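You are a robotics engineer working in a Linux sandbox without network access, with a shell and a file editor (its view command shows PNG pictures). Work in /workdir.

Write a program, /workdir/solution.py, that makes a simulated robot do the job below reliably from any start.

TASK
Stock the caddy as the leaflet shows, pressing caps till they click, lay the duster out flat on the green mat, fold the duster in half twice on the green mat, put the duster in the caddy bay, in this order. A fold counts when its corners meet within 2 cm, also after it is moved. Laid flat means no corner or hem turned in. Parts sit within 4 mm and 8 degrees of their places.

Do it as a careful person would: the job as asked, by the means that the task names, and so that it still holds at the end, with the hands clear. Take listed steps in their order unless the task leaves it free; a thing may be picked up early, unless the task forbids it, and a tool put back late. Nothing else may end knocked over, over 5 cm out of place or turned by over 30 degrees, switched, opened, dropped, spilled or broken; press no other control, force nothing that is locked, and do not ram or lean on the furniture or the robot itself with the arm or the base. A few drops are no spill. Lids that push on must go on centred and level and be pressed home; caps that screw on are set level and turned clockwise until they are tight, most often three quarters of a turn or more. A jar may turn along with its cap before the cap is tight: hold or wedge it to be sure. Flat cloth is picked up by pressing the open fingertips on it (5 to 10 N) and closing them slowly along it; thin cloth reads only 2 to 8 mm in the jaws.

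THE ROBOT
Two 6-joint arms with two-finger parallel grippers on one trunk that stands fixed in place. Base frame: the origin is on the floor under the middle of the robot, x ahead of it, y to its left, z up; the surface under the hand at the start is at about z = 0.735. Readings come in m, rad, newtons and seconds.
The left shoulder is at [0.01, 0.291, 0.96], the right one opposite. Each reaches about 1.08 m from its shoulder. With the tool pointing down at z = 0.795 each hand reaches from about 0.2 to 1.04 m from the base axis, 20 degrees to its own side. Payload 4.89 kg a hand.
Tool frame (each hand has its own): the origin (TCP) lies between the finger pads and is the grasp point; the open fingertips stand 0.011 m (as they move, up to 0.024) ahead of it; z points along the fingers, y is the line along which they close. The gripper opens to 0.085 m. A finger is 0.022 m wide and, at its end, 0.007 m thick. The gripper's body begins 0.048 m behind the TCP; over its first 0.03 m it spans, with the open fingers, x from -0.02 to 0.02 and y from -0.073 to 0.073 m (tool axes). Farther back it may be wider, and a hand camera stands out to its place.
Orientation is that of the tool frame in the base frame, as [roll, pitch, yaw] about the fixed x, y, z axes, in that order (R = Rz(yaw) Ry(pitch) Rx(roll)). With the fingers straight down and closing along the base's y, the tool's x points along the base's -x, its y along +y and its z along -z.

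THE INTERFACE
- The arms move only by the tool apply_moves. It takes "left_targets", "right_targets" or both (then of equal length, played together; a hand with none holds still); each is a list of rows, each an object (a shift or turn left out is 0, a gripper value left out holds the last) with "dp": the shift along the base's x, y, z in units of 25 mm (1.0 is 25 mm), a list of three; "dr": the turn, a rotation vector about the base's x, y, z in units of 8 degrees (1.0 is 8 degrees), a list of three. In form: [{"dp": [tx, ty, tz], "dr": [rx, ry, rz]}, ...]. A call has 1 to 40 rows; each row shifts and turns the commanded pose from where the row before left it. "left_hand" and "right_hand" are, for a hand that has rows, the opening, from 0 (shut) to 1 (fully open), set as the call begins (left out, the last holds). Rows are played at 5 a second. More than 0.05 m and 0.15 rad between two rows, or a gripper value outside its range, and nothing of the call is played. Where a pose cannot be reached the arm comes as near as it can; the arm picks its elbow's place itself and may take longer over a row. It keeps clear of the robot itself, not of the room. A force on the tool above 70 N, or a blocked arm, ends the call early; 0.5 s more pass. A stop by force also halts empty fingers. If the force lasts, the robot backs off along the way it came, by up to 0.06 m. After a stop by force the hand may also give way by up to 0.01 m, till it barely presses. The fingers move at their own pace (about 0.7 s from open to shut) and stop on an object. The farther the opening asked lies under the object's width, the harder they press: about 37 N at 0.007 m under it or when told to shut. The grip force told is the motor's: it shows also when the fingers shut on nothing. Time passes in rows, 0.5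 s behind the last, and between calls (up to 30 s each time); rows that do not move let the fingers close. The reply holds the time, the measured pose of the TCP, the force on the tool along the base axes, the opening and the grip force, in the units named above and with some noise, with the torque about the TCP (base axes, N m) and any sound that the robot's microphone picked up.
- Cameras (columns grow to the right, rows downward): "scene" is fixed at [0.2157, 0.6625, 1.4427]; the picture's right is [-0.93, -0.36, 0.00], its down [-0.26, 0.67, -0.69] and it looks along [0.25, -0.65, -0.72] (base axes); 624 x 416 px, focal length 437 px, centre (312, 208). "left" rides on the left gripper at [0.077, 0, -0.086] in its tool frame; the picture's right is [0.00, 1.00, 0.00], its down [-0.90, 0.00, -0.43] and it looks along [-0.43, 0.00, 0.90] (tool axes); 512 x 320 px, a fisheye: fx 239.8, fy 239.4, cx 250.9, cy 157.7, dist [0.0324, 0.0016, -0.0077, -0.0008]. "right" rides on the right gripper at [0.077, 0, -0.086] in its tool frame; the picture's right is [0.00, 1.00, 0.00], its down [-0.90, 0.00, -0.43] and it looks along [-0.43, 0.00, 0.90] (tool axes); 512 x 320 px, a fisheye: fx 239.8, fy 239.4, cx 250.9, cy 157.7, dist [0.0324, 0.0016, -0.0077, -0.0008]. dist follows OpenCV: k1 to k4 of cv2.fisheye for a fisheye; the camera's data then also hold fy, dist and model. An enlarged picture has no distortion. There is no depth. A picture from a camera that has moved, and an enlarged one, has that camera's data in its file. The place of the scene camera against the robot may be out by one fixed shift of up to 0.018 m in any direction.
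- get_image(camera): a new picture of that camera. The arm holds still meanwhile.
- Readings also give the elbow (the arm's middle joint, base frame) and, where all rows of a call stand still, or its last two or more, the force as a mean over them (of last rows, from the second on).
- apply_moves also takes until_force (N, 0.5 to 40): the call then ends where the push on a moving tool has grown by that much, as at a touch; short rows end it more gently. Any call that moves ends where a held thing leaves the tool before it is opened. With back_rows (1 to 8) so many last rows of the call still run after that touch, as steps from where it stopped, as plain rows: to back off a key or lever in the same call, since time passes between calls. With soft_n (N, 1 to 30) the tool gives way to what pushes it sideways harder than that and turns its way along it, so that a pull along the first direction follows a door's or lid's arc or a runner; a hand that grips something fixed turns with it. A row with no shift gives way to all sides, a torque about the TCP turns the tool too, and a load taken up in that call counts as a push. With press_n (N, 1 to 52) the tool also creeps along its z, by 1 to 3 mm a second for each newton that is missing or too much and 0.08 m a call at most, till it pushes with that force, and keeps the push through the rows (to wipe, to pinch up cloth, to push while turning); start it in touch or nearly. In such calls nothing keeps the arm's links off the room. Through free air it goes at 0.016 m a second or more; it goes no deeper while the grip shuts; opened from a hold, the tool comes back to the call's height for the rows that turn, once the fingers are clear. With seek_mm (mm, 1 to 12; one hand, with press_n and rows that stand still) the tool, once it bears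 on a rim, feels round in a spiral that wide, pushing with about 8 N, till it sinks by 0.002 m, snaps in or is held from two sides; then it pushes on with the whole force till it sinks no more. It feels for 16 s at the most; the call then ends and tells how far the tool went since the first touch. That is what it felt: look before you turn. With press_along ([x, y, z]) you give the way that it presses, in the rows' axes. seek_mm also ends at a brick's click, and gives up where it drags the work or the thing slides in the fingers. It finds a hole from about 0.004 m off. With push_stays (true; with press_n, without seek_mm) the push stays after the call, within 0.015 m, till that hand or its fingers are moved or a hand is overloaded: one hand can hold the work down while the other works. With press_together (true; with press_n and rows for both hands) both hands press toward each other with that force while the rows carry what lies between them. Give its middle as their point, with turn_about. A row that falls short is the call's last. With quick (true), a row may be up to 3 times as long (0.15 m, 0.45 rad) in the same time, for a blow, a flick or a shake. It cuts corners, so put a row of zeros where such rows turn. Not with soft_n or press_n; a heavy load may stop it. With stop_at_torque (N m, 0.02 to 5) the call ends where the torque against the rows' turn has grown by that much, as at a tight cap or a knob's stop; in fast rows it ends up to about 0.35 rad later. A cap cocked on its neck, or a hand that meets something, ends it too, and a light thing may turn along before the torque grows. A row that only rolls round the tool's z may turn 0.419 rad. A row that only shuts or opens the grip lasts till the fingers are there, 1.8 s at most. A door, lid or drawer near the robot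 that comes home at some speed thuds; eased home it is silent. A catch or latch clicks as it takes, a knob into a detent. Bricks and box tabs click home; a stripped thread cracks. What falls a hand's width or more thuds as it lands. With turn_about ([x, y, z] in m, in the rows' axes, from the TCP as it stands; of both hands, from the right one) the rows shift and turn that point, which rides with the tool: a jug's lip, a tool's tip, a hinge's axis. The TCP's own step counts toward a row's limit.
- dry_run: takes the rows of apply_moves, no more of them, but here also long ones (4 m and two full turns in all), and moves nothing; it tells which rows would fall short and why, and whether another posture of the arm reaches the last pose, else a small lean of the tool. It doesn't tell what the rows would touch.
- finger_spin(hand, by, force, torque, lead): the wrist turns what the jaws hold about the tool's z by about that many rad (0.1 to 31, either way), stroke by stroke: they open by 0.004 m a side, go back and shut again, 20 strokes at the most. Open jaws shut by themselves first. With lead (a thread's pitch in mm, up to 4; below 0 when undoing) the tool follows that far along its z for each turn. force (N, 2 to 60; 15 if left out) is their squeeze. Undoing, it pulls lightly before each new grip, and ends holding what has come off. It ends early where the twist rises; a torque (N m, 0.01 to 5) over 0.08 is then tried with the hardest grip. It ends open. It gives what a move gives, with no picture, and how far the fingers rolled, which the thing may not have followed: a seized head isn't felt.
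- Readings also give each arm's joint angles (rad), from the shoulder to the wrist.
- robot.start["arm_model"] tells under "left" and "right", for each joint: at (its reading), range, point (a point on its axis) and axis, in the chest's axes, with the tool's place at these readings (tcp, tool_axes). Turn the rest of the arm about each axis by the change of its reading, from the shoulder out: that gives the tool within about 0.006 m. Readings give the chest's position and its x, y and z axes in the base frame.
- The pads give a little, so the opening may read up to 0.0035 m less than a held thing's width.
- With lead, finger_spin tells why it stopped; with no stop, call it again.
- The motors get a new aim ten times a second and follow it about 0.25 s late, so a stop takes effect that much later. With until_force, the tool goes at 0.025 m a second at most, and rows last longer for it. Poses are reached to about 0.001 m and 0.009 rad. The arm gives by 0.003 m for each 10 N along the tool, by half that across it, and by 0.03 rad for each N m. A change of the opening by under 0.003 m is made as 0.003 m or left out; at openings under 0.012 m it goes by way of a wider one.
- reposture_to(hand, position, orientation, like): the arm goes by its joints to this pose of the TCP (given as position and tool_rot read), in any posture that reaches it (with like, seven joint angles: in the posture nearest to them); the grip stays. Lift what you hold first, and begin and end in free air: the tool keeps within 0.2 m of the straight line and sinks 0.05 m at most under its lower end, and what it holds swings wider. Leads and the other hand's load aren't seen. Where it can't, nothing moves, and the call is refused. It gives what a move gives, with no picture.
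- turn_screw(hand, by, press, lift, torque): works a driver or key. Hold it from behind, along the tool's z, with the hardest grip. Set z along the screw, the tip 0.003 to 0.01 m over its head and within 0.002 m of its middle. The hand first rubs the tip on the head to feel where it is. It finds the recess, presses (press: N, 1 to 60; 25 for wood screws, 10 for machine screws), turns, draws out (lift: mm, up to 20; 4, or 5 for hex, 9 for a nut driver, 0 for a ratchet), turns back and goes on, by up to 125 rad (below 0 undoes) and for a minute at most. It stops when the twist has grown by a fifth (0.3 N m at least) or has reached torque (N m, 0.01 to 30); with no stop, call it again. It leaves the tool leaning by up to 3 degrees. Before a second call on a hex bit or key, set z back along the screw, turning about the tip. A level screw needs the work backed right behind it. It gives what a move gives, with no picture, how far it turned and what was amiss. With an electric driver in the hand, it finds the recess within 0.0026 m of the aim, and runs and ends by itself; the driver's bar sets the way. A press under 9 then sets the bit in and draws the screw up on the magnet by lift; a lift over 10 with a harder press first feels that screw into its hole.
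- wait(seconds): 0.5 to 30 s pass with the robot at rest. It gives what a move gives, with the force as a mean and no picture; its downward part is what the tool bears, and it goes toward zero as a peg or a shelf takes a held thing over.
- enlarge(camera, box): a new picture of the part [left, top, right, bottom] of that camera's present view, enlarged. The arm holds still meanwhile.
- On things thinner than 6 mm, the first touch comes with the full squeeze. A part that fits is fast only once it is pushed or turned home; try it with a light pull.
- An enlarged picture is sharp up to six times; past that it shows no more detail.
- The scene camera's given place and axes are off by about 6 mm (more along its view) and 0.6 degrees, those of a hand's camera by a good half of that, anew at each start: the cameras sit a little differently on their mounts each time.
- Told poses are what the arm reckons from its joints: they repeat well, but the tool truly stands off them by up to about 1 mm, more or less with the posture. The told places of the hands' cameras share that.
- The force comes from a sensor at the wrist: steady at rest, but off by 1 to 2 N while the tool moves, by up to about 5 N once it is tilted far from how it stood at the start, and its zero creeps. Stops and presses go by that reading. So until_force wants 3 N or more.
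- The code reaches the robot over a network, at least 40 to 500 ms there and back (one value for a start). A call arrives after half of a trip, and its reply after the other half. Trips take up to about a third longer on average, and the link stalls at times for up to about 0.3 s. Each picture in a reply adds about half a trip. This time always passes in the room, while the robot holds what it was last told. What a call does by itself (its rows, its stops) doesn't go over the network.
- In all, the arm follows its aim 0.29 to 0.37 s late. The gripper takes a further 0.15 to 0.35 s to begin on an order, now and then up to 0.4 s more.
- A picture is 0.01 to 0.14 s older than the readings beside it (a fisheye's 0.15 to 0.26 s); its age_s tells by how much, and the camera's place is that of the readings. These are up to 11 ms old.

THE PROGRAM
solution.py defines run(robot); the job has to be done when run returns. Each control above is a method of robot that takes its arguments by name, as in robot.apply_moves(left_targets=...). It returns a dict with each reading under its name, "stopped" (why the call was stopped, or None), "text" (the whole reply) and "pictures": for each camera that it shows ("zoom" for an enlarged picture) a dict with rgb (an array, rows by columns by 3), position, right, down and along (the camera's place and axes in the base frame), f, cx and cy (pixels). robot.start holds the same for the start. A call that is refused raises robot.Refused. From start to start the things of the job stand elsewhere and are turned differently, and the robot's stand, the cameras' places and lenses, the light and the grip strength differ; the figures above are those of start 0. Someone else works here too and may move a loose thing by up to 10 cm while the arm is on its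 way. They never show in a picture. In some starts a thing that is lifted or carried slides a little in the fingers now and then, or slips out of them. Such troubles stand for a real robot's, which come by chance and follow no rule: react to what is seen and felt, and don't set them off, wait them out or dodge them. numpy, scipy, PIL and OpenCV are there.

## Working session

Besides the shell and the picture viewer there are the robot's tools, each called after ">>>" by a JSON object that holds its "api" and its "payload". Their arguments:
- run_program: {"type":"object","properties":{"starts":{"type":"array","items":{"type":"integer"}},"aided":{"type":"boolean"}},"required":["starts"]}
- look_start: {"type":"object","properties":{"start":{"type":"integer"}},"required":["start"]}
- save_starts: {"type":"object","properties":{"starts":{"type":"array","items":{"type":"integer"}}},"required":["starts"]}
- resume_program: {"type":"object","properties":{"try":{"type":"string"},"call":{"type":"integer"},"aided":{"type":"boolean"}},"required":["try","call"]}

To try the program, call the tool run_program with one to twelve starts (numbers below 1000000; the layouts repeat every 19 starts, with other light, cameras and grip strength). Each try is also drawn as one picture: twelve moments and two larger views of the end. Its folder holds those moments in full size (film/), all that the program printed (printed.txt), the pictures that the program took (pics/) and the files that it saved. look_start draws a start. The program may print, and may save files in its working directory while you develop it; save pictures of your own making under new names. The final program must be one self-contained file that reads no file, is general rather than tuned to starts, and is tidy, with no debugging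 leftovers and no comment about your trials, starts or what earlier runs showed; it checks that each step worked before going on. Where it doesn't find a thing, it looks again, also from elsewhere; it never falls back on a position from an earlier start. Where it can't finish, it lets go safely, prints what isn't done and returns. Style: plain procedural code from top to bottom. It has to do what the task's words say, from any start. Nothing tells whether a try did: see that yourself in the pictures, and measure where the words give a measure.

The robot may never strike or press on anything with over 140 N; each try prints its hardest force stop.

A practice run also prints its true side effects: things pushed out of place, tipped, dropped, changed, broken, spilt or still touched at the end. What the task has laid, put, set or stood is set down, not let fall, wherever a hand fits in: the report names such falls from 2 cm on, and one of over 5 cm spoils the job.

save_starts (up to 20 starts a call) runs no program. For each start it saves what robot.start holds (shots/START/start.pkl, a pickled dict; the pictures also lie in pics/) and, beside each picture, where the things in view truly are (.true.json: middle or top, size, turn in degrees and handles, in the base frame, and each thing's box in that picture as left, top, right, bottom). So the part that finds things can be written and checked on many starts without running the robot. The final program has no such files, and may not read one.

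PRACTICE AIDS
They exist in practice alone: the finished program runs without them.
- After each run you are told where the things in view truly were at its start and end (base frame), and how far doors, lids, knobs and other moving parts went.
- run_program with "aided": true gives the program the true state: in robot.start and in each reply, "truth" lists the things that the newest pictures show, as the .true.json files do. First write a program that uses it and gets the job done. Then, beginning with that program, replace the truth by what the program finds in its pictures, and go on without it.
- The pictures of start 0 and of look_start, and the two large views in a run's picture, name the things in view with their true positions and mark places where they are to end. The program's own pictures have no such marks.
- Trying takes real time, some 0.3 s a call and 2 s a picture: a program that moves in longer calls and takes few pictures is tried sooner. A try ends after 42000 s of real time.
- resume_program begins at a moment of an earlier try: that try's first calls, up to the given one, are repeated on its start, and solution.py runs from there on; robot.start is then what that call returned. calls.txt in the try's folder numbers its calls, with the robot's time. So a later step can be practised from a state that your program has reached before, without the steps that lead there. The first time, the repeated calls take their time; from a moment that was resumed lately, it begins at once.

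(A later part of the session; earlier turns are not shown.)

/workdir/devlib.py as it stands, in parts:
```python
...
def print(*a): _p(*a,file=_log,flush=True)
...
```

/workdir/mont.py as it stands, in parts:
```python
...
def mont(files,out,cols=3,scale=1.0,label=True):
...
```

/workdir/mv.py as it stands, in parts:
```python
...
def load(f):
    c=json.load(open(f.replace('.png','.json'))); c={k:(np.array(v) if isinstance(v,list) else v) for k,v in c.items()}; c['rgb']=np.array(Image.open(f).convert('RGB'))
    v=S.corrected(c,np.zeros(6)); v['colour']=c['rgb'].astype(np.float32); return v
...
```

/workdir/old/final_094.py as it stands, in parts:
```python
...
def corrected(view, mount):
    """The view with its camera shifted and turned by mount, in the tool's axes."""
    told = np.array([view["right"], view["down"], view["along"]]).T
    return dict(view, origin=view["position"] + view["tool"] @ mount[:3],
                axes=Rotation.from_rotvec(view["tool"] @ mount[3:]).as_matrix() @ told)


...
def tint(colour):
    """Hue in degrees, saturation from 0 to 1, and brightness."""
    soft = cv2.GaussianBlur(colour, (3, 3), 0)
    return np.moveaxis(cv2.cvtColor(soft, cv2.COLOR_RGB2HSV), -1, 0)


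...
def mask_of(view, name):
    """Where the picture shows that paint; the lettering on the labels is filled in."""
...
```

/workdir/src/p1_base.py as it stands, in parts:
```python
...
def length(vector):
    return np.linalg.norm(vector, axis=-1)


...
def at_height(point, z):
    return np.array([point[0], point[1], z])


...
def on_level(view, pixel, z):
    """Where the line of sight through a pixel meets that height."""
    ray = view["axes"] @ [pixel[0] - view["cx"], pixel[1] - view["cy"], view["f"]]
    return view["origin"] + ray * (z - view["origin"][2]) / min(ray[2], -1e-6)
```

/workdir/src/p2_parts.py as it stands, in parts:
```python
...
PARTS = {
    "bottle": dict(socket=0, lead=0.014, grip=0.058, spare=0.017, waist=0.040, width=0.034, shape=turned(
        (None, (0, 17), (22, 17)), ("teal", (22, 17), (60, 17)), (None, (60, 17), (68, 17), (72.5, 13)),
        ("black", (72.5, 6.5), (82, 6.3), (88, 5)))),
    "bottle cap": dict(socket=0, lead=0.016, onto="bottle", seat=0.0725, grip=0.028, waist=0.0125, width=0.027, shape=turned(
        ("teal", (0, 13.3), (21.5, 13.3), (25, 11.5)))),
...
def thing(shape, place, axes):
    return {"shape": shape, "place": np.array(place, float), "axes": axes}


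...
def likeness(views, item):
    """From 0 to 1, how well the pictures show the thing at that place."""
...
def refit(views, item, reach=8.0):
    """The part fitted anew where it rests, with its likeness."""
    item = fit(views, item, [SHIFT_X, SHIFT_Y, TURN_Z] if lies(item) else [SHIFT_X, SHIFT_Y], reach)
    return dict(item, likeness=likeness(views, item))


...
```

```bash
cd /workdir; sed -n '331,$p' src/p2_parts.py
```

```text
        busy &= beyond(view, whole, "any", project(view, places).reshape(-1, 2)).reshape(busy.shape) > 7
    log_picture("clutter", colour * (1 - 0.6 * busy[..., None]))
    cloth = 1.0 * paint(colour, "yellow")
    return ndimage.gaussian_filter(busy + 0.2 * ~seen, 2.5), ndimage.gaussian_filter(cloth, 1.0), places[0, 0]


# The gripper's knuckles, body and camera, in the tool's axes.
HAND = np.vstack([block((-20, 0, 20), range(-70, 71, 14), (-48, -70)), block(range(40, 101, 15), (-22, 0, 22), (-66, -95)),
                  block(range(-40, 41, 20), range(-40, 41, 20), range(-95, -230, -25))])


def forearm(where):
    """Points along the underside of the right wrist and forearm, which hang low when the fingers lean outward."""
    wrist = where[:3] - 0.242 * tool_axes(where)[:, 2]
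    outward = heading(easy_yaw("right", wrist))
    aside = np.cross(outward, UP)
    joint = wrist + 0.1 * unit(np.cross(tool_axes(where)[:, 2], aside))
    return joint + block((-30, 20), range(0, 161, 40), [-55]) @ np.array([outward, aside, UP])


def cloth_between(plan, where, opening):
    _, cloth, corner = plan
    between = where[:3] + np.outer(np.linspace(-opening, opening, 31) / 2, tool_axes(where)[:, 1])
    return ndimage.map_coordinates(cloth, ((corner - between)[:, :2] / 0.003).T, order=1).sum()


def crowding(plan, where, opening):
    """How much of the clutter lies under the low parts of the right arm at that pose, and how much cloth between its pads."""
    busy, _, corner = plan
    reach = opening * 500
    fingers = block((-11, 0, 11), (-reach - 10, -reach, reach, reach + 10), (20, 0, -20))
    points = np.vstack([where[:3] + np.vstack([fingers, HAND]) @ tool_axes(where).T, forearm(where)])
    lowness = np.clip((TABLE + 0.13 - points[:, 2]) / 0.1, 0, 1) ** 2 + 0.1 * (points[:, 2] < TABLE + 0.125)
    under = ndimage.map_coordinates(busy, ((corner - points)[:, :2] / 0.003).T, order=1, cval=0.2)
    return lowness @ under + 3 * cloth_between(plan, where, opening)


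# ---------------------------------------------------------------- stocking the caddy

def grip_on(name, item, yaw, lean):
    if lies(item):
        return pose(point_of(item, PARTS[name]["waist"] * UP) + 0.015 * UP, yaw, lean)
    return pose(point_of(item, PARTS[name]["grip"] * UP), yaw, lean)


def way_to_grip(name, item, plan, opening):
    """The least crowded yaw that is in reach, with a lean where the upright hand does not get there."""
    easy = easy_yaw("right", item["place"])
    turns = np.arange(-2.2, 2.21, 0.2)
    if lies(item):
        turns = [turn for turn in wrap(bearing(item["axes"][:, 2]) - easy + np.array([0.0, np.pi])) if abs(turn) < 2.7]
    outward = unit(at_height(item["place"] - shoulder("right"), 0.0)) * (1 if length(item["place"][:2]) > 0.6 else -1)
    for slant in (0.0, 0.25, 0.45):
        ways = [(easy + turn, slant * np.sign(heading(easy + turn) @ outward)) for turn in turns
                if lies(item) or not slant or abs(heading(easy + turn) @ outward) > 0.7]
        ways.sort(key=lambda way: crowding(plan, grip_on(name, item, *way), opening) + 0.05 * abs(way[0] - easy))
        for way in ways[:6]:
            if reachable(*({"right": shifted(grip_on(name, item, *way), rise * UP)} for rise in (0.14, 0.07, 0.0))):
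                return way
    raise RuntimeError(f"the {name} is out of reach")


def grasp(name, item, plan):
    """Close the right hand on the part from above and lift it; returns how it sits in the tool's axes."""
    part = PARTS[name]
    opening, higher = min(OPEN, part["width"] + 0.026), 0.0
    yaw, lean = way_to_grip(name, item, plan, opening)
    log("cloth", cloth_between(plan, grip_on(name, item, yaw, lean), opening).round(1))
    if cloth_between(plan, grip_on(name, item, yaw, lean), opening) > 1 and not lies(item):
        opening, higher = part["width"] + 0.009, part.get("spare", 0.0)
    move({"right": raised(grip_on(name, item, yaw, lean), 0.90)}, jaws={"right": opening})
    stay(["right"], 1)
    item = refit([look("right", middle_of(item), 0.13)], item)
    log("hover", name, round(item["likeness"], 2), "yaw", round(yaw, 1), lean, "crowd", round(crowding(plan, grip_on(name, item, yaw, lean), opening), 2))
    log_error(name, item)
    if item["likeness"] < 0.5:
        return None
    if lies(item):
        yaw += wrap(bearing(item["axes"][:, 2]) - yaw, np.pi)
    goal = shifted(grip_on(name, item, yaw, lean), higher * UP)
    move({"right": raised(goal, goal[2] + (0.9 - goal[2]) * 0.7)}, step=0.02)
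    there = not feel({"right": goal}, 5) and refit([look("right", middle_of(item), 0.12)], item)
    log("down", there and (round(there["likeness"], 2), ((there["place"] - item["place"]) * 1000).round(1)))
    if there and there["likeness"] > 0.45 and length(there["place"] - item["place"]) < 0.004:
        set_jaws({"right": part["width"] - 0.008})
        log("gripped", gap("right"), bot["now"]["right_grip_force"])
        if holds_part() and gap("right") < part["width"] + 0.004:
            start = here("right")
            axes = tool_axes(start)
            own = thing(item["shape"], (item["place"] - start[:3]) @ axes * [1, 0, 1], axes.T @ item["axes"])
            kept = move({"right": shifted(start, 0.02 * UP)}, {"right": shifted(start, 0.135 * UP)}, step=0.03)
            return own if kept else None
    set_jaws({"right": opening})
    move({"right": raised(here("right"), CLEAR)})
    return None


def holds_part():
    return bot["now"]["right_grip_force"] > 4 and gap("right") > 0.012


def in_hand(own, where=None):
    where = here("right") if where is None else where
    axes = tool_axes(where)
    return thing(own["shape"], where[:3] + axes @ own["place"], axes @ own["axes"])


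def check_hold(own):
    """Look whether the held part has slid or swung between the pads; how it sits now, or None if that is unclear."""
    held, start = in_hand(own), here("right")
    axes = tool_axes(start)
    view = look("right", middle_of(held), 0.12)
    swing = [*np.cross(axes[:, 1], held["place"] - start[:3]) * 20, *axes[:, 1]]
    best, merit = held, likeness([view], held) + 0.04
    for freedoms, doubt in (([-SHIFT_Z], 0.0), ([-SHIFT_Z, swing], 0.08)):
        fitted = fit([view], held, freedoms, 10.0)
        log("hold", round(likeness([view], held), 2), round(likeness([view], fitted), 2), ((middle_of(fitted) - middle_of(held)) @ axes * 1000).round(1), np.degrees(Rotation.from_matrix(fitted["axes"] @ held["axes"].T).as_rotvec() @ axes[:, 1]).round(1), gap("right"))
        if likeness([view], fitted) - doubt > merit:
            best, merit = fitted, likeness([view], fitted)
    if merit < 0.52:
        return None
    return thing(own["shape"], (best["place"] - start[:3]) @ axes, axes.T @ best["axes"])


def pose_to_set(own, point, yaw):
    """The pose at which the held part stands upright with its foot at the point."""
    axis = own["axes"][:, 2]
    where = pose([0.0, 0.0, 0.0], yaw, np.arctan2(-axis[0], -axis[2]))
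    where[:3] = point - in_hand(own, where)["place"]
    return where


def release(width):
    set_jaws({"right": width + 0.016})
    start = here("right")
    move({"right": shifted(start, 0.05 * UP)}, {"right": raised(start, CLEAR)}, step=0.03)


def clear_spots():
    """Free places, each with a yaw, for turning a part over; the freest first."""
    spots = []
    for centre in np.array([[0.50, -0.25, TABLE], [0.48, 0.12, TABLE]]):
        plan = clutter(look_from("right", centre, 0.58, 0.0, field=1.2), centre)
        for x in np.arange(-0.12, 0.16, 0.03):
            for y in np.arange(-0.15, 0.16, 0.03):
                for yaw in np.arange(-1.5, 2.0, 0.5):
                    spot = centre + [x, y, 0.025]
                    crowd = sum(crowding(plan, pose(spot, yaw, lean), width)
                                for lean, width in ((-0.8, 0.0), (0.0, OPEN), (0.8, 0.04)))
                    spots.append((crowd + 0.1 * length(spot - centre), spot, yaw))
        spots.sort(key=lambda entry: entry[0])
        log("spots", [(round(c, 2), p.round(2), y) for c, p, y in spots[:2]])
        if spots[0][0] < 0.05:
            break
    return [(spot, yaw) for _, spot, yaw in spots[:40]]


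def set_aside(name, own, spots, turn_over):
    """Set the held part down in a free place; to turn it over, grip it again aslant and give it a quarter turn."""
    part = PARTS[name]
    sense = -1 if own["axes"][0, 2] > 0.7 else 1

    def leaning(spot, yaw, lean):
        where = pose([0.0, 0.0, 0.0], yaw, sense * lean * np.pi / 4)
        where[:3] = spot - 0.015 * tool_axes(where)[:, 2]
        return {"right": where}

    for spot, yaw in spots:
        if reachable(leaning(spot + 0.15 * UP, yaw, 0), leaning(spot, yaw, -1), leaning(spot + 0.05 * UP, yaw, 1)):
            break
    else:
        raise RuntimeError(f"there is no room to set the {name} down")
    if not move({"right": pose(at_height(spot, 0.90), yaw)}, {"right": pose(spot + 0.075 * UP, yaw)}):
        return spot
    feel({"right": pose(at_height(spot, TABLE + 0.02), yaw)}, 4)
    spot = at_height(spot, TABLE + max(0.018, part["width"] / 2 + 0.003))
    log("laid", spot.round(4), force("right"), sense)
    set_jaws({"right": part["width"] + 0.008})
    if turn_over and not play(route([leaning(spot, yaw, -k / 4) for k in range(1, 5)], turn=0.1), until_force=10):
        set_jaws({"right": part["width"] - 0.008})
        log("regrip", gap("right"))
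        aloft = at_height(spot, TABLE + part["waist"] + 0.025)
        if move(*(leaning(aloft, yaw, k / 2) for k in range(-2, 3)), turn=0.1):
            for _ in range(2):
                if here("right")[2] > aloft[2]:
                    feel(leaning(at_height(spot, TABLE + 0.008), yaw, 1), 4)
        log("stood", here("right")[2].round(4), force("right"))
    set_jaws({"right": part["width"] + 0.02})
    move({"right": shifted(here("right"), 0.06 * UP - 0.04 * tool_axes(here("right"))[:, 2])},
         {"right": pose(at_height(spot, CLEAR), yaw)}, step=0.03)
    return spot


def open_end_first(item):
    """The lying cap with its axis pointing away from the end that shows the dark bore."""
    middle, easy = middle_of(item), easy_yaw("right", item["place"])
    flipped = thing(item["shape"], 2 * middle - item["place"], spin(np.pi) @ item["axes"])
    best = (0.0, item)
    for facing, other in ((item, flipped), (flipped, item)):
        toward = bearing(facing["axes"][:, 2])
        if best[0] > 0.8 or not reachable({"right": viewpoint(middle, 0.3, easy, 0.6, toward)}):
            continue
        view = look_from("right", middle, 0.3, easy, 0.6, toward, 0.35)
        facing = refit([view], facing)
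        disc = np.array([[[x, y, 0.0] for x in (-0.004, -0.002, 0.0, 0.002) for y in (-0.003, 0.0, 0.003)]])
        end, side = [np.median(sample(view["colour"], project(view, points)).max(-1))
                     for points in (point_of(facing, disc), middle + 0.013 * UP + disc)]
        log("end", round(facing["likeness"], 2), round(end / side, 2))
        best = max(best, (facing["likeness"], facing if end < 0.52 * side else other), key=lambda entry: entry[0])
    return best[1]


def head_first(view, item):
    """The lying bottle or tube with its axis pointing from its white foot to its darker head."""
    span = 2 * item["shape"][1][1][:, 2].mean()
    flipped = thing(item["shape"], point_of(item, span * UP), item["axes"] * [1, -1, -1])
    patch = block([0], range(-4, 5), np.arange(-9, -2) + 1000 * span)[None]
    log("head", [np.percentile(sample(view["colour"], project(view, point_of(way, patch))), 15).round() for way in (item, flipped)])
    return min(item, flipped, key=lambda way: np.percentile(sample(view["colour"], project(view, point_of(way, patch))), 15))


def pick_up(name, guess):
    """Get the part into the right hand, upright; returns how it sits there."""
    for _ in range(8):
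        item, view = find(name, guess)
        if lies(item) and name in ("bottle", "tube"):
            item = head_first(view, item)
        guess = middle_of(item)
        plan = clutter(view, guess, item)
        if lies(item) and "onto" in PARTS[name]:
            item = open_end_first(item)
        spots = clear_spots() if lies(item) else None
        own = grasp(name, item, plan)
        if own and spots:
            guess = set_aside(name, own, spots, True)
        elif own:
            return own
    raise RuntimeError(f"the {name} can't be picked up")


def row_yaw():
    """A yaw at which the fingers close across the row of sockets."""
    easy = easy_yaw("right", bot["caddy"]["place"])
    return easy + wrap(bearing(bot["caddy"]["axes"][:, 1]) - easy, np.pi)


def hover_over_socket(name, own):
    """Carry the part over its socket, following the caddy if that has been moved; False if the part is lost on the way."""
    for last in (False, False, True):
        start = here("right")
        over = pose_to_set(own, at_height(socket_point(name), 0.875), row_yaw())
        if not move({"right": shifted(start, UP * max(0.0, over[2] - start[2]))}, {"right": over}, ease=0.3):
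            return False
        stay(["right"], 1)
        if last or caddy_stayed():
            return holds_part()


def put_in(name, own):
    """Set the held part into its socket, or the held cap onto its part; False if it is lost or won't go in."""
    part = PARTS[name]
    seat = part.get("seat", 0.0)
    for aside in ((0.0, 0.0), (0.003, 0.0), (-0.003, 0.0), (0.0, 0.003), (0.0, -0.003)):
        own = hover_over_socket(name, own) and check_hold(own)
        if not own:
            return False
        log_caddy(name)
        goal = pose_to_set(own, socket_point(name, seat) + spin(row_yaw()) @ [*aside, 0.0], row_yaw())
        if not move({"right": shifted(goal, (part["lead"] + 0.012) * UP)}, step=0.03):
            return False
        feel({"right": shifted(goal, -0.004 * UP)}, 4)
        log("touch", ((here("right") - goal)[:3] * 1000).round(1), force("right"))
        for _ in range(5):
            before = here("right")[2]
            if before - goal[2] < 0.002 or not holds_part():
                break
            stay(["right"], 4, press_n=10, soft_n=1, press_along=[0.0, 0.0, -1.0])
            log("ease", ((here("right") - goal)[:3] * 1000).round(1), force("right"))
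            if before - here("right")[2] < 0.0003:
                break
        if not holds_part():
            return False
        if here("right")[2] - goal[2] < 0.45 * part["lead"]:
            release(part["width"])
            return True
    return False


def press_cap(name):
    """Push on the cap's top with the shut fingertips, harder each time, until it clicks."""
    top = pose(socket_point(name, PARTS[name]["seat"] + PARTS[name]["shape"][-1][1][:, 2].max() + 0.024), row_yaw())
    move({"right": shifted(top, 0.05 * UP)}, {"right": shifted(top, 0.014 * UP)}, jaws={"right": 0.006}, step=0.03)
    clicks = bot["clicks"]
    feel({"right": shifted(top, -0.006 * UP)}, 4)
    for newtons in (25, 35, 45, 52, 52):
        stay(["right"], 5, press_n=newtons)
        log("press", newtons, ((here("right") - top)[:3] * 1000).round(1), force("right"))
        if bot["clicks"] > clicks or here("right")[2] < top[2] - 0.005:
            break
    move({"right": shifted(here("right"), 0.05 * UP)}, step=0.03)


def in_place(name):
    """Look across the row of sockets: does the part stand in its place?"""
    part = PARTS[name]
    easy = easy_yaw("right", bot["caddy"]["place"])
    across = easy + wrap(bearing(bot["caddy"]["axes"][:, 0]) - easy, np.pi)
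    go_and_face("right", socket_point(name, 0.04), 0.30, across, 0.5)
    if not caddy_stayed():
        go_and_face("right", socket_point(name, 0.04), 0.30, across, 0.5)
    expected = thing(part["shape"], socket_point(name, part.get("seat", 0.0)), bot["caddy"]["axes"])
    view = look("right", middle_of(expected), 0.14)
    seen = refit([view], expected)
    log("in place?", name, round(seen["likeness"], 2), ((seen["place"] - expected["place"]) * 1000).round(1))
    return seen["likeness"] > 0.5 and length(seen["place"] - expected["place"]) < 0.004


def straighten(name):
    """Grip what stands in the part's socket and ease it up and down, in case it is wedged aslant."""
    body = PARTS[PARTS[name].get("onto", name)]
    grip = pose(socket_point(name, body["grip"] + 0.004), row_yaw())
    move({"right": raised(grip, CLEAR)}, {"right": shifted(grip, 0.07 * UP)}, jaws={"right": body["width"] + 0.035})
    if not feel({"right": grip}, 5):
        set_jaws({"right": body["width"] - 0.004})
        move({"right": shifted(grip, 0.005 * UP)}, {"right": shifted(grip, 0.001 * UP)}, step=0.002)
    release(body["width"] + 0.01)


def settled(name):
    """Does the part stand in its place, if need be after being straightened?"""
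    if in_place(name):
        return True
    straighten(name)
    return in_place(name)


def place_part(name):
    guess = None
    for _ in range(8):
        own = pick_up(name, guess)
        if put_in(name, own) and settled(name):
            return
        guess = None
        if holds_part():
            guess = set_aside(name, own, clear_spots(), "onto" in PARTS[name])
            calibrate("right")
    raise RuntimeError(f"the {name} won't go into its place")


def stock_caddy():
    for name, part in PARTS.items():
        clicks = bot["clicks"]
        place_part(name)
        for _ in range(4 if "onto" in part else 0):
            press_cap(name)
            log("CLICKS", bot["clicks"] - clicks)
            if bot["clicks"] > clicks:
                break
            if not settled(name):
                place_part(name)
        if "onto" in part and bot["clicks"] == clicks:
            print(f"not done: the {name} did not click")
        bot["stocked"].append(name)
        log_placed(name)
```

```bash
cd /workdir; cat src/p5_run.py; cat mock.py; cat build.py; cat mont.py; cat src/m_job.py
```

```text
# ---------------------------------------------------------------- the job

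def look_around():
    park("left", "right")
    calibrate("left")
    locate_mat()
    park("left")
    calibrate("right")


def check_caddy():
    """Look once more at what stands topmost in each socket, and at the duster."""
    capped = [part.get("onto") for part in PARTS.values()]
    for name in PARTS:
        if name not in capped and not in_place(name):
            print(f"not done: the {name} doesn't seem to be in its place")
    rim = view_duster(at_height(bot["caddy"]["place"], MAT_TOP + 0.008), 0.42)
    if not (folded(rim, 2) and in_bay(rim)):
        print("not done: the duster doesn't lie folded in the bay")


def clear_hands():
    """Set down whatever the hands hold and take them away."""
    try:
        if len(bot["stocked"]) == len(PARTS):
            set_down()
        elif holds_part():
            over = pose(mat_point(-0.05, -0.02, CLEAR))
            move({"right": raised(here("right"), CLEAR)}, {"right": over})
            feel({"right": raised(over, TABLE + 0.02)}, 4)
            release(gap("right"))
        park("left", "right")
    except (RuntimeError, bot["robot"].Refused) as trouble:
        print("the hands are not clear:", trouble)


def run(robot):
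    bot.clear()
    bot.update(robot=robot, now=robot.start, lens=robot.start["pictures"], survey=[], lays=[], stocked=[], clicks=0,
               mount={hand: np.zeros(6) for hand in SIDE}, balance={hand: np.ones(3, np.float32) for hand in SIDE})
    steps = {"find the mat and the caddy": look_around,
             "stock the caddy": stock_caddy,
             "make room on the mat": clear_mat,
             "lay the duster flat, fold it twice and put it in the bay": pack_duster,
             "put the caddy back": put_caddy_back,
             "check the caddy": check_caddy}
    for done, step in enumerate(steps.values()):
        try:
            step()
            log("STEP", done)
        except (RuntimeError, ValueError, robot.Refused) as trouble:
            print("not done:", "; ".join(list(steps)[done:]), "-", trouble)
            log("FAILED", traceback.format_exc()[-600:])
            break
    clear_hands()
# flow check of solution.py with a stub robot (no physics)
import os,sys,pickle,numpy as np,cv2
os.makedirs('/tmp/mk/000_start0',exist_ok=True); src=open('/workdir/solution.py').read(); os.chdir('/tmp/mk/000_start0')
if os.path.exists('log.txt'): os.remove('log.txt')
G={}; exec(src,G); globals().update({k:v for k,v in G.items() if not k.startswith('__')})
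P={h:parked(h) for h in SIDE}; W={h:0.085 for h in SIDE}; TR=[]
def _play(paths,jaws=None,**o):
    for h,p in paths.items():
        for r in rows_through(P[h],p): assert np.linalg.norm(r['dp'])*.025<=.0501 and np.linalg.norm(r['dr'])*np.radians(8)<=.1501,(h,r)
        P[h]=np.array(p[-1] if 'until_force' not in o else p[len(p)*2//3])
    for h,w in (jaws or {}).items(): W[h]=max(w,0.0024)
    TR.append((paths,jaws,o))
G.update(play=_play,here=lambda h:P[h].copy(),gap=lambda h:W[h],force=lambda h:np.zeros(3),short_hands=lambda *s:[])
bot.update(now={'t':0},lays=[],stocked=[],mat=dict(middle=np.array([.53,.2,.737]),centre=np.array([.52,.18,.737]),yaw=0.),caddy=thing(CADDY,[.45,-.24,.735],spin(-1)))
def stored(run,n):
    d=pickle.load(open(f'/workdir/runs/{run}/views/{n:03d}.pkl','rb')); d['rgb']=cv2.imdecode(d['png'],1)
    h=min(SIDE,key=lambda h:np.linalg.norm(d['now'][h+'_position']-np.array(d['position'])))
    d['colour']=d['rgb'].astype(np.float32)*d['balance'][h]; return corrected(d,d['mount'][h])
import sys,os,re
parts=[f for f in ('p1_base','p2_parts','p3_cloth','p4_fold','p5_run') if os.path.exists(f'src/{f}.py')]
s='\n\n'.join(open(f'src/{f}.py').read() for f in parts)
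if sys.argv[1]=='final':
    s=''.join(l for l in s.splitlines(True) if not re.match(r'\s*log(_\w+)?\(',l))
else:
    s+='\n\n'+open('src/dev_head.py').read()+'CAL2 = '+open('src/cal.txt').read()+'\n'+open('src/x_head.py').read()+'\n'+open(sys.argv[2]).read()
compile(s,'solution.py','exec'); open('solution.py','w').write(s)
import sys
from PIL import Image, ImageDraw
def mont(files,out,cols=3,scale=1.0,label=True):
    ims=[Image.open(f).convert('RGB') if isinstance(f,str) else Image.fromarray(f) for f in files]
    ims=[im.resize((int(im.width*scale),int(im.height*scale)),Image.LANCZOS) if scale!=1 else im for im in ims]
    w=max(i.width for i in ims);h=max(i.height for i in ims)
    rows=(len(ims)+cols-1)//cols
    W=Image.new('RGB',(w*min(cols,len(ims)),h*rows))
    for j,im in enumerate(ims):
        if label and isinstance(files[j],str): ImageDraw.Draw(im).text((3,3),'/'.join(files[j].split('/')[-3:]).replace('/pics',''),fill=(255,0,255))
        W.paste(im,(w*(j%cols),h*(j//cols)))
    W.save(out)
if __name__=='__main__':
    mont(sys.argv[4:],sys.argv[1],int(sys.argv[2]),float(sys.argv[3]))
_run = run
def run(robot):
    PEEK[0] = True; MINUTES[0] = 150
    try:
        _run(Spy(robot)); log("DONE"); spread_log()
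    except KeyError as e:
        log("ENOUGH", repr(e))
    except Exception:
        log("FAILED", traceback.format_exc()[-600:])
```

```bash
cd /workdir; cat runs/094_start193/pics/258_zoom.json; echo; ls runs/094_start193/; cat src/dev_head.py
```

```text
{"position": [0.4978, -0.1212, 1.0475], "right": [-0.9915, 0.13, 0.0011], "down": [0.0921, 0.6962, 0.7119], "along": [0.0919, 0.706, -0.7023], "f": 989.9, "cx": 254.2, "cy": 578.4, "age_s": 0.167}
calls.txt
film
film.png
pics
printed.txt
solution.py
import os, time, pickle, traceback
_log = open("log.txt", "a"); _t0 = time.time(); _n = [0]
def log(*a): print(f"[{bot['now']['t']:.0f} w{time.time()-_t0:.0f} c{_n[0]}]", *a, file=_log, flush=True)
def log_picture(name, colour): cv2.imwrite(f"{name}_{_n[0]:03d}.png", np.clip(colour, 0, 255).astype(np.uint8)[..., ::-1])
TAG = [""]
def log_view(view):
    d = {k: v for k, v in view.items() if k not in ("rgb", "colour")}
    d["png"] = cv2.imencode(".png", view["rgb"])[1]; d["tag"] = TAG[0]; d["truth"] = dict(TRUTH); d["now"] = {k: v for k, v in bot["now"].items() if k.startswith(("left_", "right_"))}
    d["mount"] = dict(bot["mount"]); d["balance"] = dict(bot["balance"])
    os.makedirs("views", exist_ok=True); pickle.dump(d, open(f"views/{_n[0]:03d}.pkl", "wb"))
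TRUTH = {}
def log_truth(tag, hand):
    if not TRUTH: return
    if hand: bot["robot"].get_image(camera="scene")
    d = TRUTH.get("duster")
    if d:
        k = np.array(d["own_corners"])
        log(" T", tag, d["lies_open"], d["top_z"], np.round((k - (here(hand)[:3] if hand else 0)) * 1000).astype(int).tolist())
TN = {'bottle':'cleaner bottle','tube':'swab tube','brush':'dusting brush','blower':'air blower'}
def log_error(name, item):
    t = TRUTH.get(TN.get(name, name))
    if t: log(" T err", ((middle_of(item) - t["centre"]) * 1000).round(1), t["tilt"])
def log_caddy(name):
    t = TRUTH.get("caddy bay")
    if t: log(" T caddy", ((bot["caddy"]["place"] - t["top"]) * 1000).round(1)[:2], np.degrees(wrap(bearing(bot["caddy"]["axes"][:, 0]) - np.radians(t["yaw"] + 90))).round(1))
def log_held(name, held):
    t = TRUTH.get(TN.get(name, name))
    if t: log(" T held", ((np.array(t["centre"]) - middle_of(held)) @ tool_axes(here("right")) * 1000).round(1), t["tilt"])
def log_placed(name):
    if not TRUTH: return
    bot["robot"].get_image(camera="right"); t = TRUTH.get(TN.get(name, name))
    log(" T placed", name, ((np.array(t["centre"]) - socket_point(name)) @ bot["caddy"]["axes"] * 1000).round(1), t["tilt"])
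def startno(): return int(os.getcwd().split("start")[-1].split("_")[0])
class Spy:
    def __init__(s, r):
        s.r = r; s.start = r.start; s.Refused = r.Refused; s.seen(r.start)
    def seen(s, got):
        for t in got.get("truth") or []: TRUTH[t["name"]] = t
    def __getattr__(s, name):
        def call(**k):
            got = getattr(s.r, name)(**k); _n[0] += 1; s.seen(got)
            if got.get("stopped") and "as was asked" not in got["stopped"]: log("STOP", got["stopped"][:260])
            if name == "dry_run":
                if "every row" not in got["text"]: log("DRY", got["text"][:140])
            elif name not in ("enlarge", "get_image"):
                for l in got["text"].split("\n"):
                    if not l.startswith(("t:", "left_", "right_", "chest", "stopped", "left joints allow", "right joints allow", "stops so far")): log("TXT", l[:220])
            return got
        return call
def dev_begin(robot):
    robot = Spy(robot)
    lens = {h: robot.start["pictures"].get(h) or robot.get_image(camera=h)["pictures"][h] for h in SIDE}
    bot.update(robot=robot, now=robot.start if "left_position" in robot.start else robot.r.wait(seconds=0.5), lens=lens,
               survey=[], lays=[], clicks=0, stocked=[], mount={h: np.zeros(6) for h in SIDE}, balance={h: np.ones(3, np.float32) for h in SIDE})
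    return robot
def log_stop(attempt):
    if attempt >= bot.get("most", 99): raise RuntimeError("enough")
PEEK = [False]
def log_peek(hand, size=0.12):
    if PEEK[0]: log_picture("peek", np.rot90(look(hand, fingertips(here(hand)), size)["rgb"], 2))
def log_caddy_state():
    if not TRUTH: return
    bot["robot"].get_image(camera="right"); t = TRUTH["cleaning caddy"]
    log(" T caddy", t["centre"], t["yaw"], t.get("tilt"), gap("right"), force("right"), bot["now"]["right_wrist_torque"])
STEPS = [0]; MINUTES = [999]
def log_stage(stage, tries):
    STEPS[0] += 1; log("STAGE", stage, tries)
    if STEPS[0] > bot.get("most", 99) or stage == 0 and time.time() - _t0 > 60 * MINUTES[0]: raise KeyError("enough")
LEV = {}
def log_lever(hands, zero):
    out = []
    for h in hands:
        w = np.array([*bot["now"][h + "_force"], *bot["now"][h + "_wrist_torque"]])
        if zero: LEV[h] = w
        else:
            w = w - LEV[h]; ax = tool_axes(here(h)); out.append((h[0], round(w[2], 1), round(1000 * (w[3:] @ ax[:, 0]) / max(w[2], 1)), round(1000 * (here(h)[2] - 0.7594), 1), round(length(here(h)[4:]), 1)))
    if out: log("lever", out)
def log_sides(rim, packet):
    if not packet: return
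    log_offs("packet")
def log_offs(tag):
    if TRUTH: offs(tag)
def log_side():
    if not PEEK[0]: return
    p = bot.setdefault("scene", None) or bot["robot"].get_image(camera="scene")["pictures"]["scene"]; bot["scene"] = p
    u, v = project(dict(p, origin=p["position"], axes=np.array([p["right"], p["down"], p["along"]]).T), mat_point(0.03, -0.03, 0.79))
    log_picture("scene", bot["robot"].enlarge(camera="scene", box=[float(u - 65), float(v - 65), float(u + 65), float(v + 65)])["pictures"]["zoom"]["rgb"])
def force(hand):
    return np.array(bot["now"][hand + "_force"])
```

```bash
cd /workdir; cat > t193.py <<'E'
import json,numpy as np,cv2
from PIL import Image
G={}; exec(open('old/final_094.py').read(),G); globals().update({k:v for k,v in G.items() if not k.startswith('__')})
from mont import mont
def pic(run,n,size):
    d=json.load(open(f'runs/{run}/pics/{n:03d}_zoom.json')); rgb=np.array(Image.open(f'runs/{run}/pics/{n:03d}_zoom.png').convert('RGB'))
    d={k:np.array(v) if isinstance(v,list) else v for k,v in d.items()}
    return corrected(dict(d,rgb=rgb,colour=rgb.astype(np.float32),tool=np.eye(3),size=size),np.zeros(6))
if __name__=='__main__':
    ims=[]
    c=pic('094_start193',257,.35)
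    blue=np.median(c['colour'][mask_of(c,'blue')],axis=0); bal=(np.array([0.737, 1.0, 1.328]) * blue[1] / blue).astype(np.float32); print(blue,bal)
    for n in (258,270):
        v=pic('094_start193',n,.14); v['colour']*=bal
        m=np.zeros_like(v['rgb']); m[mask_of(v,'brown')]=(200,120,0); m[mask_of(v,'black')]=(255,255,255)
        ims+=[v['rgb'],m]
        print(np.percentile(tint(v['colour'])[2],[10,50,90,99]))
    mont(ims,'v/b.png',4)
E
python3 t193.py; tail -30 runs/094_start193/printed.txt | cut -c1-300
```

```text
[ 86. 116. 151.] [0.994093  1.        1.0201855]
[ 69.30885315 113.9375     145.63146973 228.57925415]
[ 69.69142151 114.5625     146.14157104 229.63546753]
not done: stock the caddy; make room on the mat; lay the duster flat, fold it twice and put it in the bay; put the caddy back; check the caddy - the brush is not to be found
```

View /workdir/v/b.png

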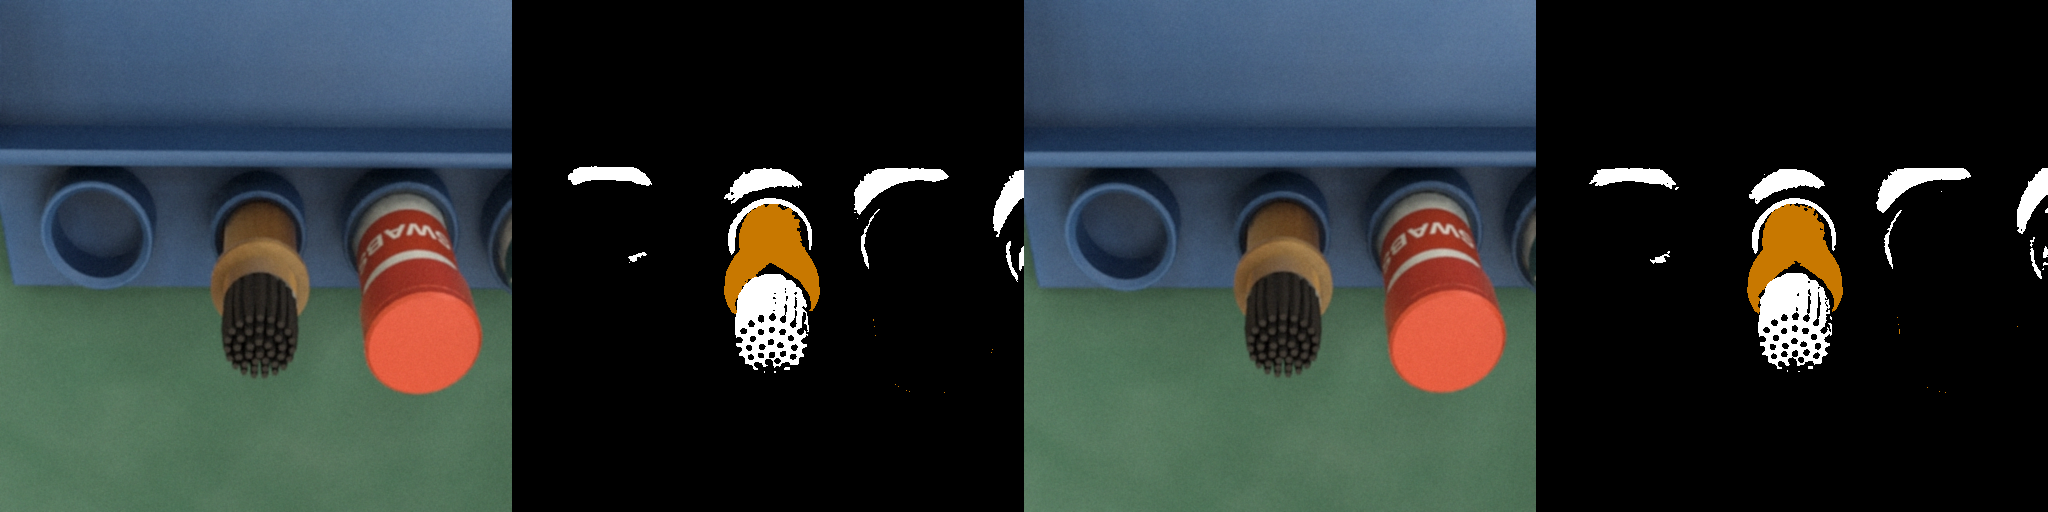

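```bash
cd /workdir; cat > t193b.py <<'E'
from t193 import *
import sys
c=pic('094_start193',257,.35)
# caddy guess from the picture
v=pic('094_start193',258,.14)
mid=on_level(v,(256,256),0.735+0.007+0.04); print(mid)
for scale in (1.0,):
  for n in (258,270):
    v=pic('094_start193',n,.14)
    mid=on_level(v,(256,256),0.735+0.007+0.04)
    for k in (0.3,0.27,0.24,0.35,0.4,0.45):
        v.pop('black',None)
        b=tint(v['colour'])[2]; v['black']=b<k*np.percentile(b,90)
        foot=on_level(v,(259,233),0.735+0.007+0.014)
        e=thing(PARTS['brush']['shape'],at_height(foot,0.742),np.eye(3))
        s=refit([v],e); print(n,k,e['place'].round(4),round(likeness([v],e),2),round(s['likeness'],2),((s['place']-e['place'])*1000).round(1))
    h,s_,b=tint(v['colour']); print('tips',np.percentile(b[320:365,235:285],[10,50,90,99]),np.percentile(s_[320:365,235:285],[10,50,90,99]),'shadow',np.percentile(b[172:182,240:280],[10,50,90]),np.percentile(s_[172:182,240:280],[10,50,90]))
    print('handle',np.percentile(h[210:235,235:285],[1,10,50,90]),np.percentile(s_[210:235,235:285],[1,10,50,90,99]))
    print('collar',np.percentile(h[243:262,235:285],[1,10,50,90]),np.percentile(s_[243:262,235:285],[1,10,50,90,99]))
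E
python3 t193b.py; grep -h "in place? brush " runs/08*/log.txt runs/09*/log.txt runs/07*/log.txt 2>/dev/null | grep -v cap | cut -d' ' -f6- | sort -k2 -n | head -40
```

```text
[0.51488155 0.01507801 0.782     ]
258 0.3 [0.5147 0.021  0.742 ] 0.59 0.58 [0.9 7.1 0. ]
258 0.27 [0.5147 0.021  0.742 ] 0.52 0.54 [0.4 6.3 0. ]
258 0.24 [0.5147 0.021  0.742 ] 0.45 0.53 [0.4 6.2 0. ]
258 0.35 [0.5147 0.021  0.742 ] 0.64 0.66 [0.3 1.1 0. ]
258 0.4 [0.5147 0.021  0.742 ] 0.67 0.69 [0.3 0.8 0. ]
258 0.45 [0.5147 0.021  0.742 ] 0.7 0.72 [0.3 0.7 0. ]
tips [16.6875   33.       58.375    64.469375] [0.17297128 0.20757682 0.28543838 0.39436863] shadow [21.4375  25.59375 33.5125 ] [0.61357887 0.6950556  0.76116667]
handle [19.87649055 27.04435863 29.4721365  31.4841486 ] [0.42494462 0.55302924 0.62148708 0.65811318 0.6710584 ]
collar [29.79213438 31.59504032 33.41967773 34.47494011] [0.45621893 0.50284899 0.54528233 0.58806722 0.60159203]
270 0.3 [0.5145 0.0211 0.742 ] 0.57 0.58 [1.2 6.5 0. ]
270 0.27 [0.5145 0.0211 0.742 ] 0.52 0.55 [0.7 6.2 0. ]
270 0.24 [0.5145 0.0211 0.742 ] 0.45 0.53 [0.6 6.2 0. ]
270 0.35 [0.5145 0.0211 0.742 ] 0.64 0.67 [0.5 0.9 0. ]
270 0.4 [0.5145 0.0211 0.742 ] 0.66 0.69 [0.5 0.7 0. ]
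270 0.45 [0.5145 0.0211 0.742 ] 0.7 0.72 [0.5 0.5 0. ]
tips [17.25     33.28125  58.9375   64.719375] [0.16994913 0.20619107 0.2857143  0.39346608] shadow [21.0625  26.15625 35.0875 ] [0.58476863 0.68730882 0.75070928]
handle [22.45587675 26.68447819 29.40621185 31.60538883] [0.39965571 0.56608723 0.62131771 0.66174452 0.68064934]
collar [30.0150153  31.66126804 33.41774368 34.4966732 ] [0.44860275 0.49298882 0.53976804 0.58524966 0.60402332]
brush 0.5 [ 1.3 -3.5  0. ]
brush 0.62 [-0.1  4.2  0. ]
brush 0.63 [-0.5 -0.8  0. ]
brush 0.64 [-0.2 -1.4  0. ]
brush 0.65 [-1.5 -0.7  0. ]
brush 0.66 [-1. -0.  0.]
brush 0.67 [ 0.6 -0.8  0. ]
brush 0.67 [-0.4  0.2  0. ]
brush 0.68 [-0.2  0.1  0. ]
brush 0.68 [-0.4  0.5  0. ]
brush 0.69 [-0.4  0.2  0. ]
brush 0.69 [-0.6 -0.1  0. ]
brush 0.7 [-0.1  0.3  0. ]
brush 0.7 [1.6 0.2 0. ]
brush 0.71 [-0.6 -0.   0. ]
brush 0.71 [-0.7  0.2  0. ]
brush 0.71 [0.1 0.8 0. ]
brush 0.72 [-0.2  1.   0. ]
brush 0.72 [-0.5 -0.1  0. ]
brush 0.72 [-0.6  0.8  0. ]
brush 0.72 [-0.7 -0.5  0. ]
brush 0.72 [-1.2 -0.9  0. ]
brush 0.72 [0.4 0.6 0. ]
brush 0.73 [-0.2  0.6  0. ]
brush 0.73 [-0.4  1.2  0. ]
brush 0.73 [-0.9  0.9  0. ]
brush 0.74 [-0.3  0.4  0. ]
brush 0.74 [-1.4  0.2  0. ]
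brush 0.74 [0.2 0.5 0. ]
brush 0.75 [-0.5 -0.9  0. ]
brush 0.75 [-1.   0.9  0. ]
brush 0.76 [-0.3  0.2  0. ]
brush 0.76 [-0.4  1.1  0. ]
brush 0.76 [-0.9  0.2  0. ]
brush 0.76 [-0.9  0.5  0. ]
brush 0.76 [-1.   0.3  0. ]
```

```bash
cd /workdir; cat > t193c.py <<'E'
import glob,re,pickle,os,sys
from multiprocessing import Pool
from t193 import *
def stored(run,n):
    d=pickle.load(open(f'{run}/views/{n:03d}.pkl','rb')); d['rgb']=cv2.imdecode(d['png'],1)
    d['colour']=d['rgb'].astype(np.float32)*d['balance']['right']; return corrected(d,d['mount']['right'])
jobs=[]
for f in sorted(glob.glob('runs/0[3-9]*/log.txt')):
    for l in open(f):
        m=re.match(r'\[\d+ w\d+ c(\d+)\] in place\? (brush|bottle|blower) ([\d.]+) \[(.*)\]',l)
        if m and os.path.exists(f'{os.path.dirname(f)}/views/{int(m[1]):03d}.pkl'): jobs.append((os.path.dirname(f),int(m[1]),m[2],float(m[3]),np.array(m[4].split(),float)))
def close(v,m,w=0.0012):
    a=1+2*round(w*len(m)/v['size']); return cv2.morphologyEx(m.astype(np.uint8),cv2.MORPH_CLOSE,cv2.getStructuringElement(cv2.MORPH_ELLIPSE,(a,a)))>0
def variants(v):
    h,s,b=tint(v['colour']); p=np.percentile(b,90); base=b<0.3*p
    blue=(h>198)&(h<240)&(s>0.45)
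    return dict(old=base,closed=close(v,base),noblue=close(v,base&~blue),loose=close(v,(b<0.36*p)&~blue))
def job(j):
    run,n,name,lk,off=j
    v=stored(run,n) if n>0 else pic(run,-n,.14)
    H=PARTS[name]['shape'][-1][1][:,2].max()
    mid=on_level(v,(256,256),0.742+H/2); var=variants(v)
    v['black']=var['loose']; e=thing(PARTS[name]['shape'],at_height(mid,0.742),np.eye(3)); e=refit([v],refit([v],e,14.))
    out={}
    for k,m in var.items():
        v['black']=m; rs=[refit([v],dict(e,place=e['place']+d)) for d in np.array([[0.001,0.0015,0],[-.001,-0.0015,0]])]
        out[k]=(min(r['likeness'] for r in rs),max(length(r['place']-e['place']) for r in rs)*1000)
    return j,out
if __name__=='__main__':
    jobs+=[('094_start193',-258,'brush',0.58,np.zeros(3)),('094_start193',-270,'brush',0.58,np.zeros(3))]
    print(len(jobs),os.cpu_count())
    with Pool(4) as p: res=p.map(job,jobs)
    for name in ('brush','bottle','blower'):
        r=[(j,o) for j,o in res if j[2]==name and j[3]>0.45]
        for k in r[0][1]:
            a=np.array([o[k] for j,o in r]); print(name,len(r),k,'like',np.sort(a[:,0])[:5].round(2),np.median(a[:,0]).round(2),'shift',np.sort(a[:,1])[-6:].round(1))
        print('neg',[(j[0][5:],j[1],j[3],round(o['noblue'][0],2)) for j,o in res if j[2]==name and j[3]<=0.45])
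E
time python3 t193c.py
```

```text
221 2
brush 71 old like [0.16 0.17 0.17 0.17 0.18] 0.69 shift [1.9 2.  3.8 4.7 5.9 6.2]
brush 71 closed like [0.17 0.17 0.18 0.18 0.18] 0.73 shift [0.4 0.5 0.5 0.6 0.7 0.8]
brush 71 noblue like [0.17 0.17 0.18 0.18 0.18] 0.74 shift [0.4 0.4 0.5 0.5 0.6 0.7]
brush 71 loose like [0.17 0.18 0.18 0.18 0.18] 0.74 shift [0.2 0.2 0.2 0.2 0.3 0.4]
neg []
bottle 74 old like [0.03 0.52 0.73 0.76 0.76] 0.84 shift [0.4 0.4 0.5 0.5 0.6 2.3]
bottle 74 closed like [0.03 0.52 0.73 0.76 0.76] 0.84 shift [0.4 0.4 0.5 0.5 0.6 2.3]
bottle 74 noblue like [0.03 0.52 0.73 0.76 0.76] 0.84 shift [0.4 0.4 0.5 0.5 0.6 2.3]
bottle 74 loose like [0.02 0.53 0.76 0.77 0.78] 0.86 shift [0.1 0.1 0.1 0.1 0.2 0.2]
neg []
blower 76 old like [0.88 0.88 0.89 0.89 0.89] 0.9 shift [0.2 0.2 0.3 0.3 0.4 0.4]
blower 76 closed like [0.88 0.88 0.89 0.89 0.89] 0.9 shift [0.2 0.2 0.2 0.2 0.3 0.4]
blower 76 noblue like [0.88 0.88 0.89 0.89 0.89] 0.9 shift [0.2 0.2 0.2 0.2 0.3 0.4]
blower 76 loose like [0.88 0.89 0.89 0.89 0.89] 0.9 shift [0.1 0.1 0.2 0.2 0.3 0.3]
neg []
real	2m0.608s
user	3m54.874s
sys	0m3.191s
```

```bash
cd /workdir; sed -n '268,284p' runs/094_start197/calls.txt | cut -c1-420; cat runs/094_start197/printed.txt | cut -c1-300; ls runs/094_start197/pics | tail -12; ls runs/094_start197/film
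```

```text
268 335.4 s enlarge
269 336.4 s dry_run
270 339.3 s apply_moves
271 340.2 s apply_moves
272 340.4 s enlarge
273 340.6 s dry_run
274 342.3 s apply_moves
275 343.3 s apply_moves
276 343.4 s enlarge
277 343.9 s dry_run
278 344.0 s dry_run
279 346.4 s apply_moves
280 347.4 s apply_moves
281 349.9 s apply_moves
not done: stock the caddy; make room on the mat; lay the duster flat, fold it twice and put it in the bay; put the caddy back; check the caddy - an arm ran into something
295_zoom.json
295_zoom.png
296_zoom.json
296_zoom.png
305_zoom.json
305_zoom.png
306_zoom.json
306_zoom.png
310_zoom.json
310_zoom.png
314_zoom.json
314_zoom.png
00_0s.png
01_25s.png
02_41s.png
03_65s.png
04_82s.png
05_106s.png
06_125s.png
07_160s.png
08_192s.png
09_239s.png
10_285s.png
11_350s.png
```

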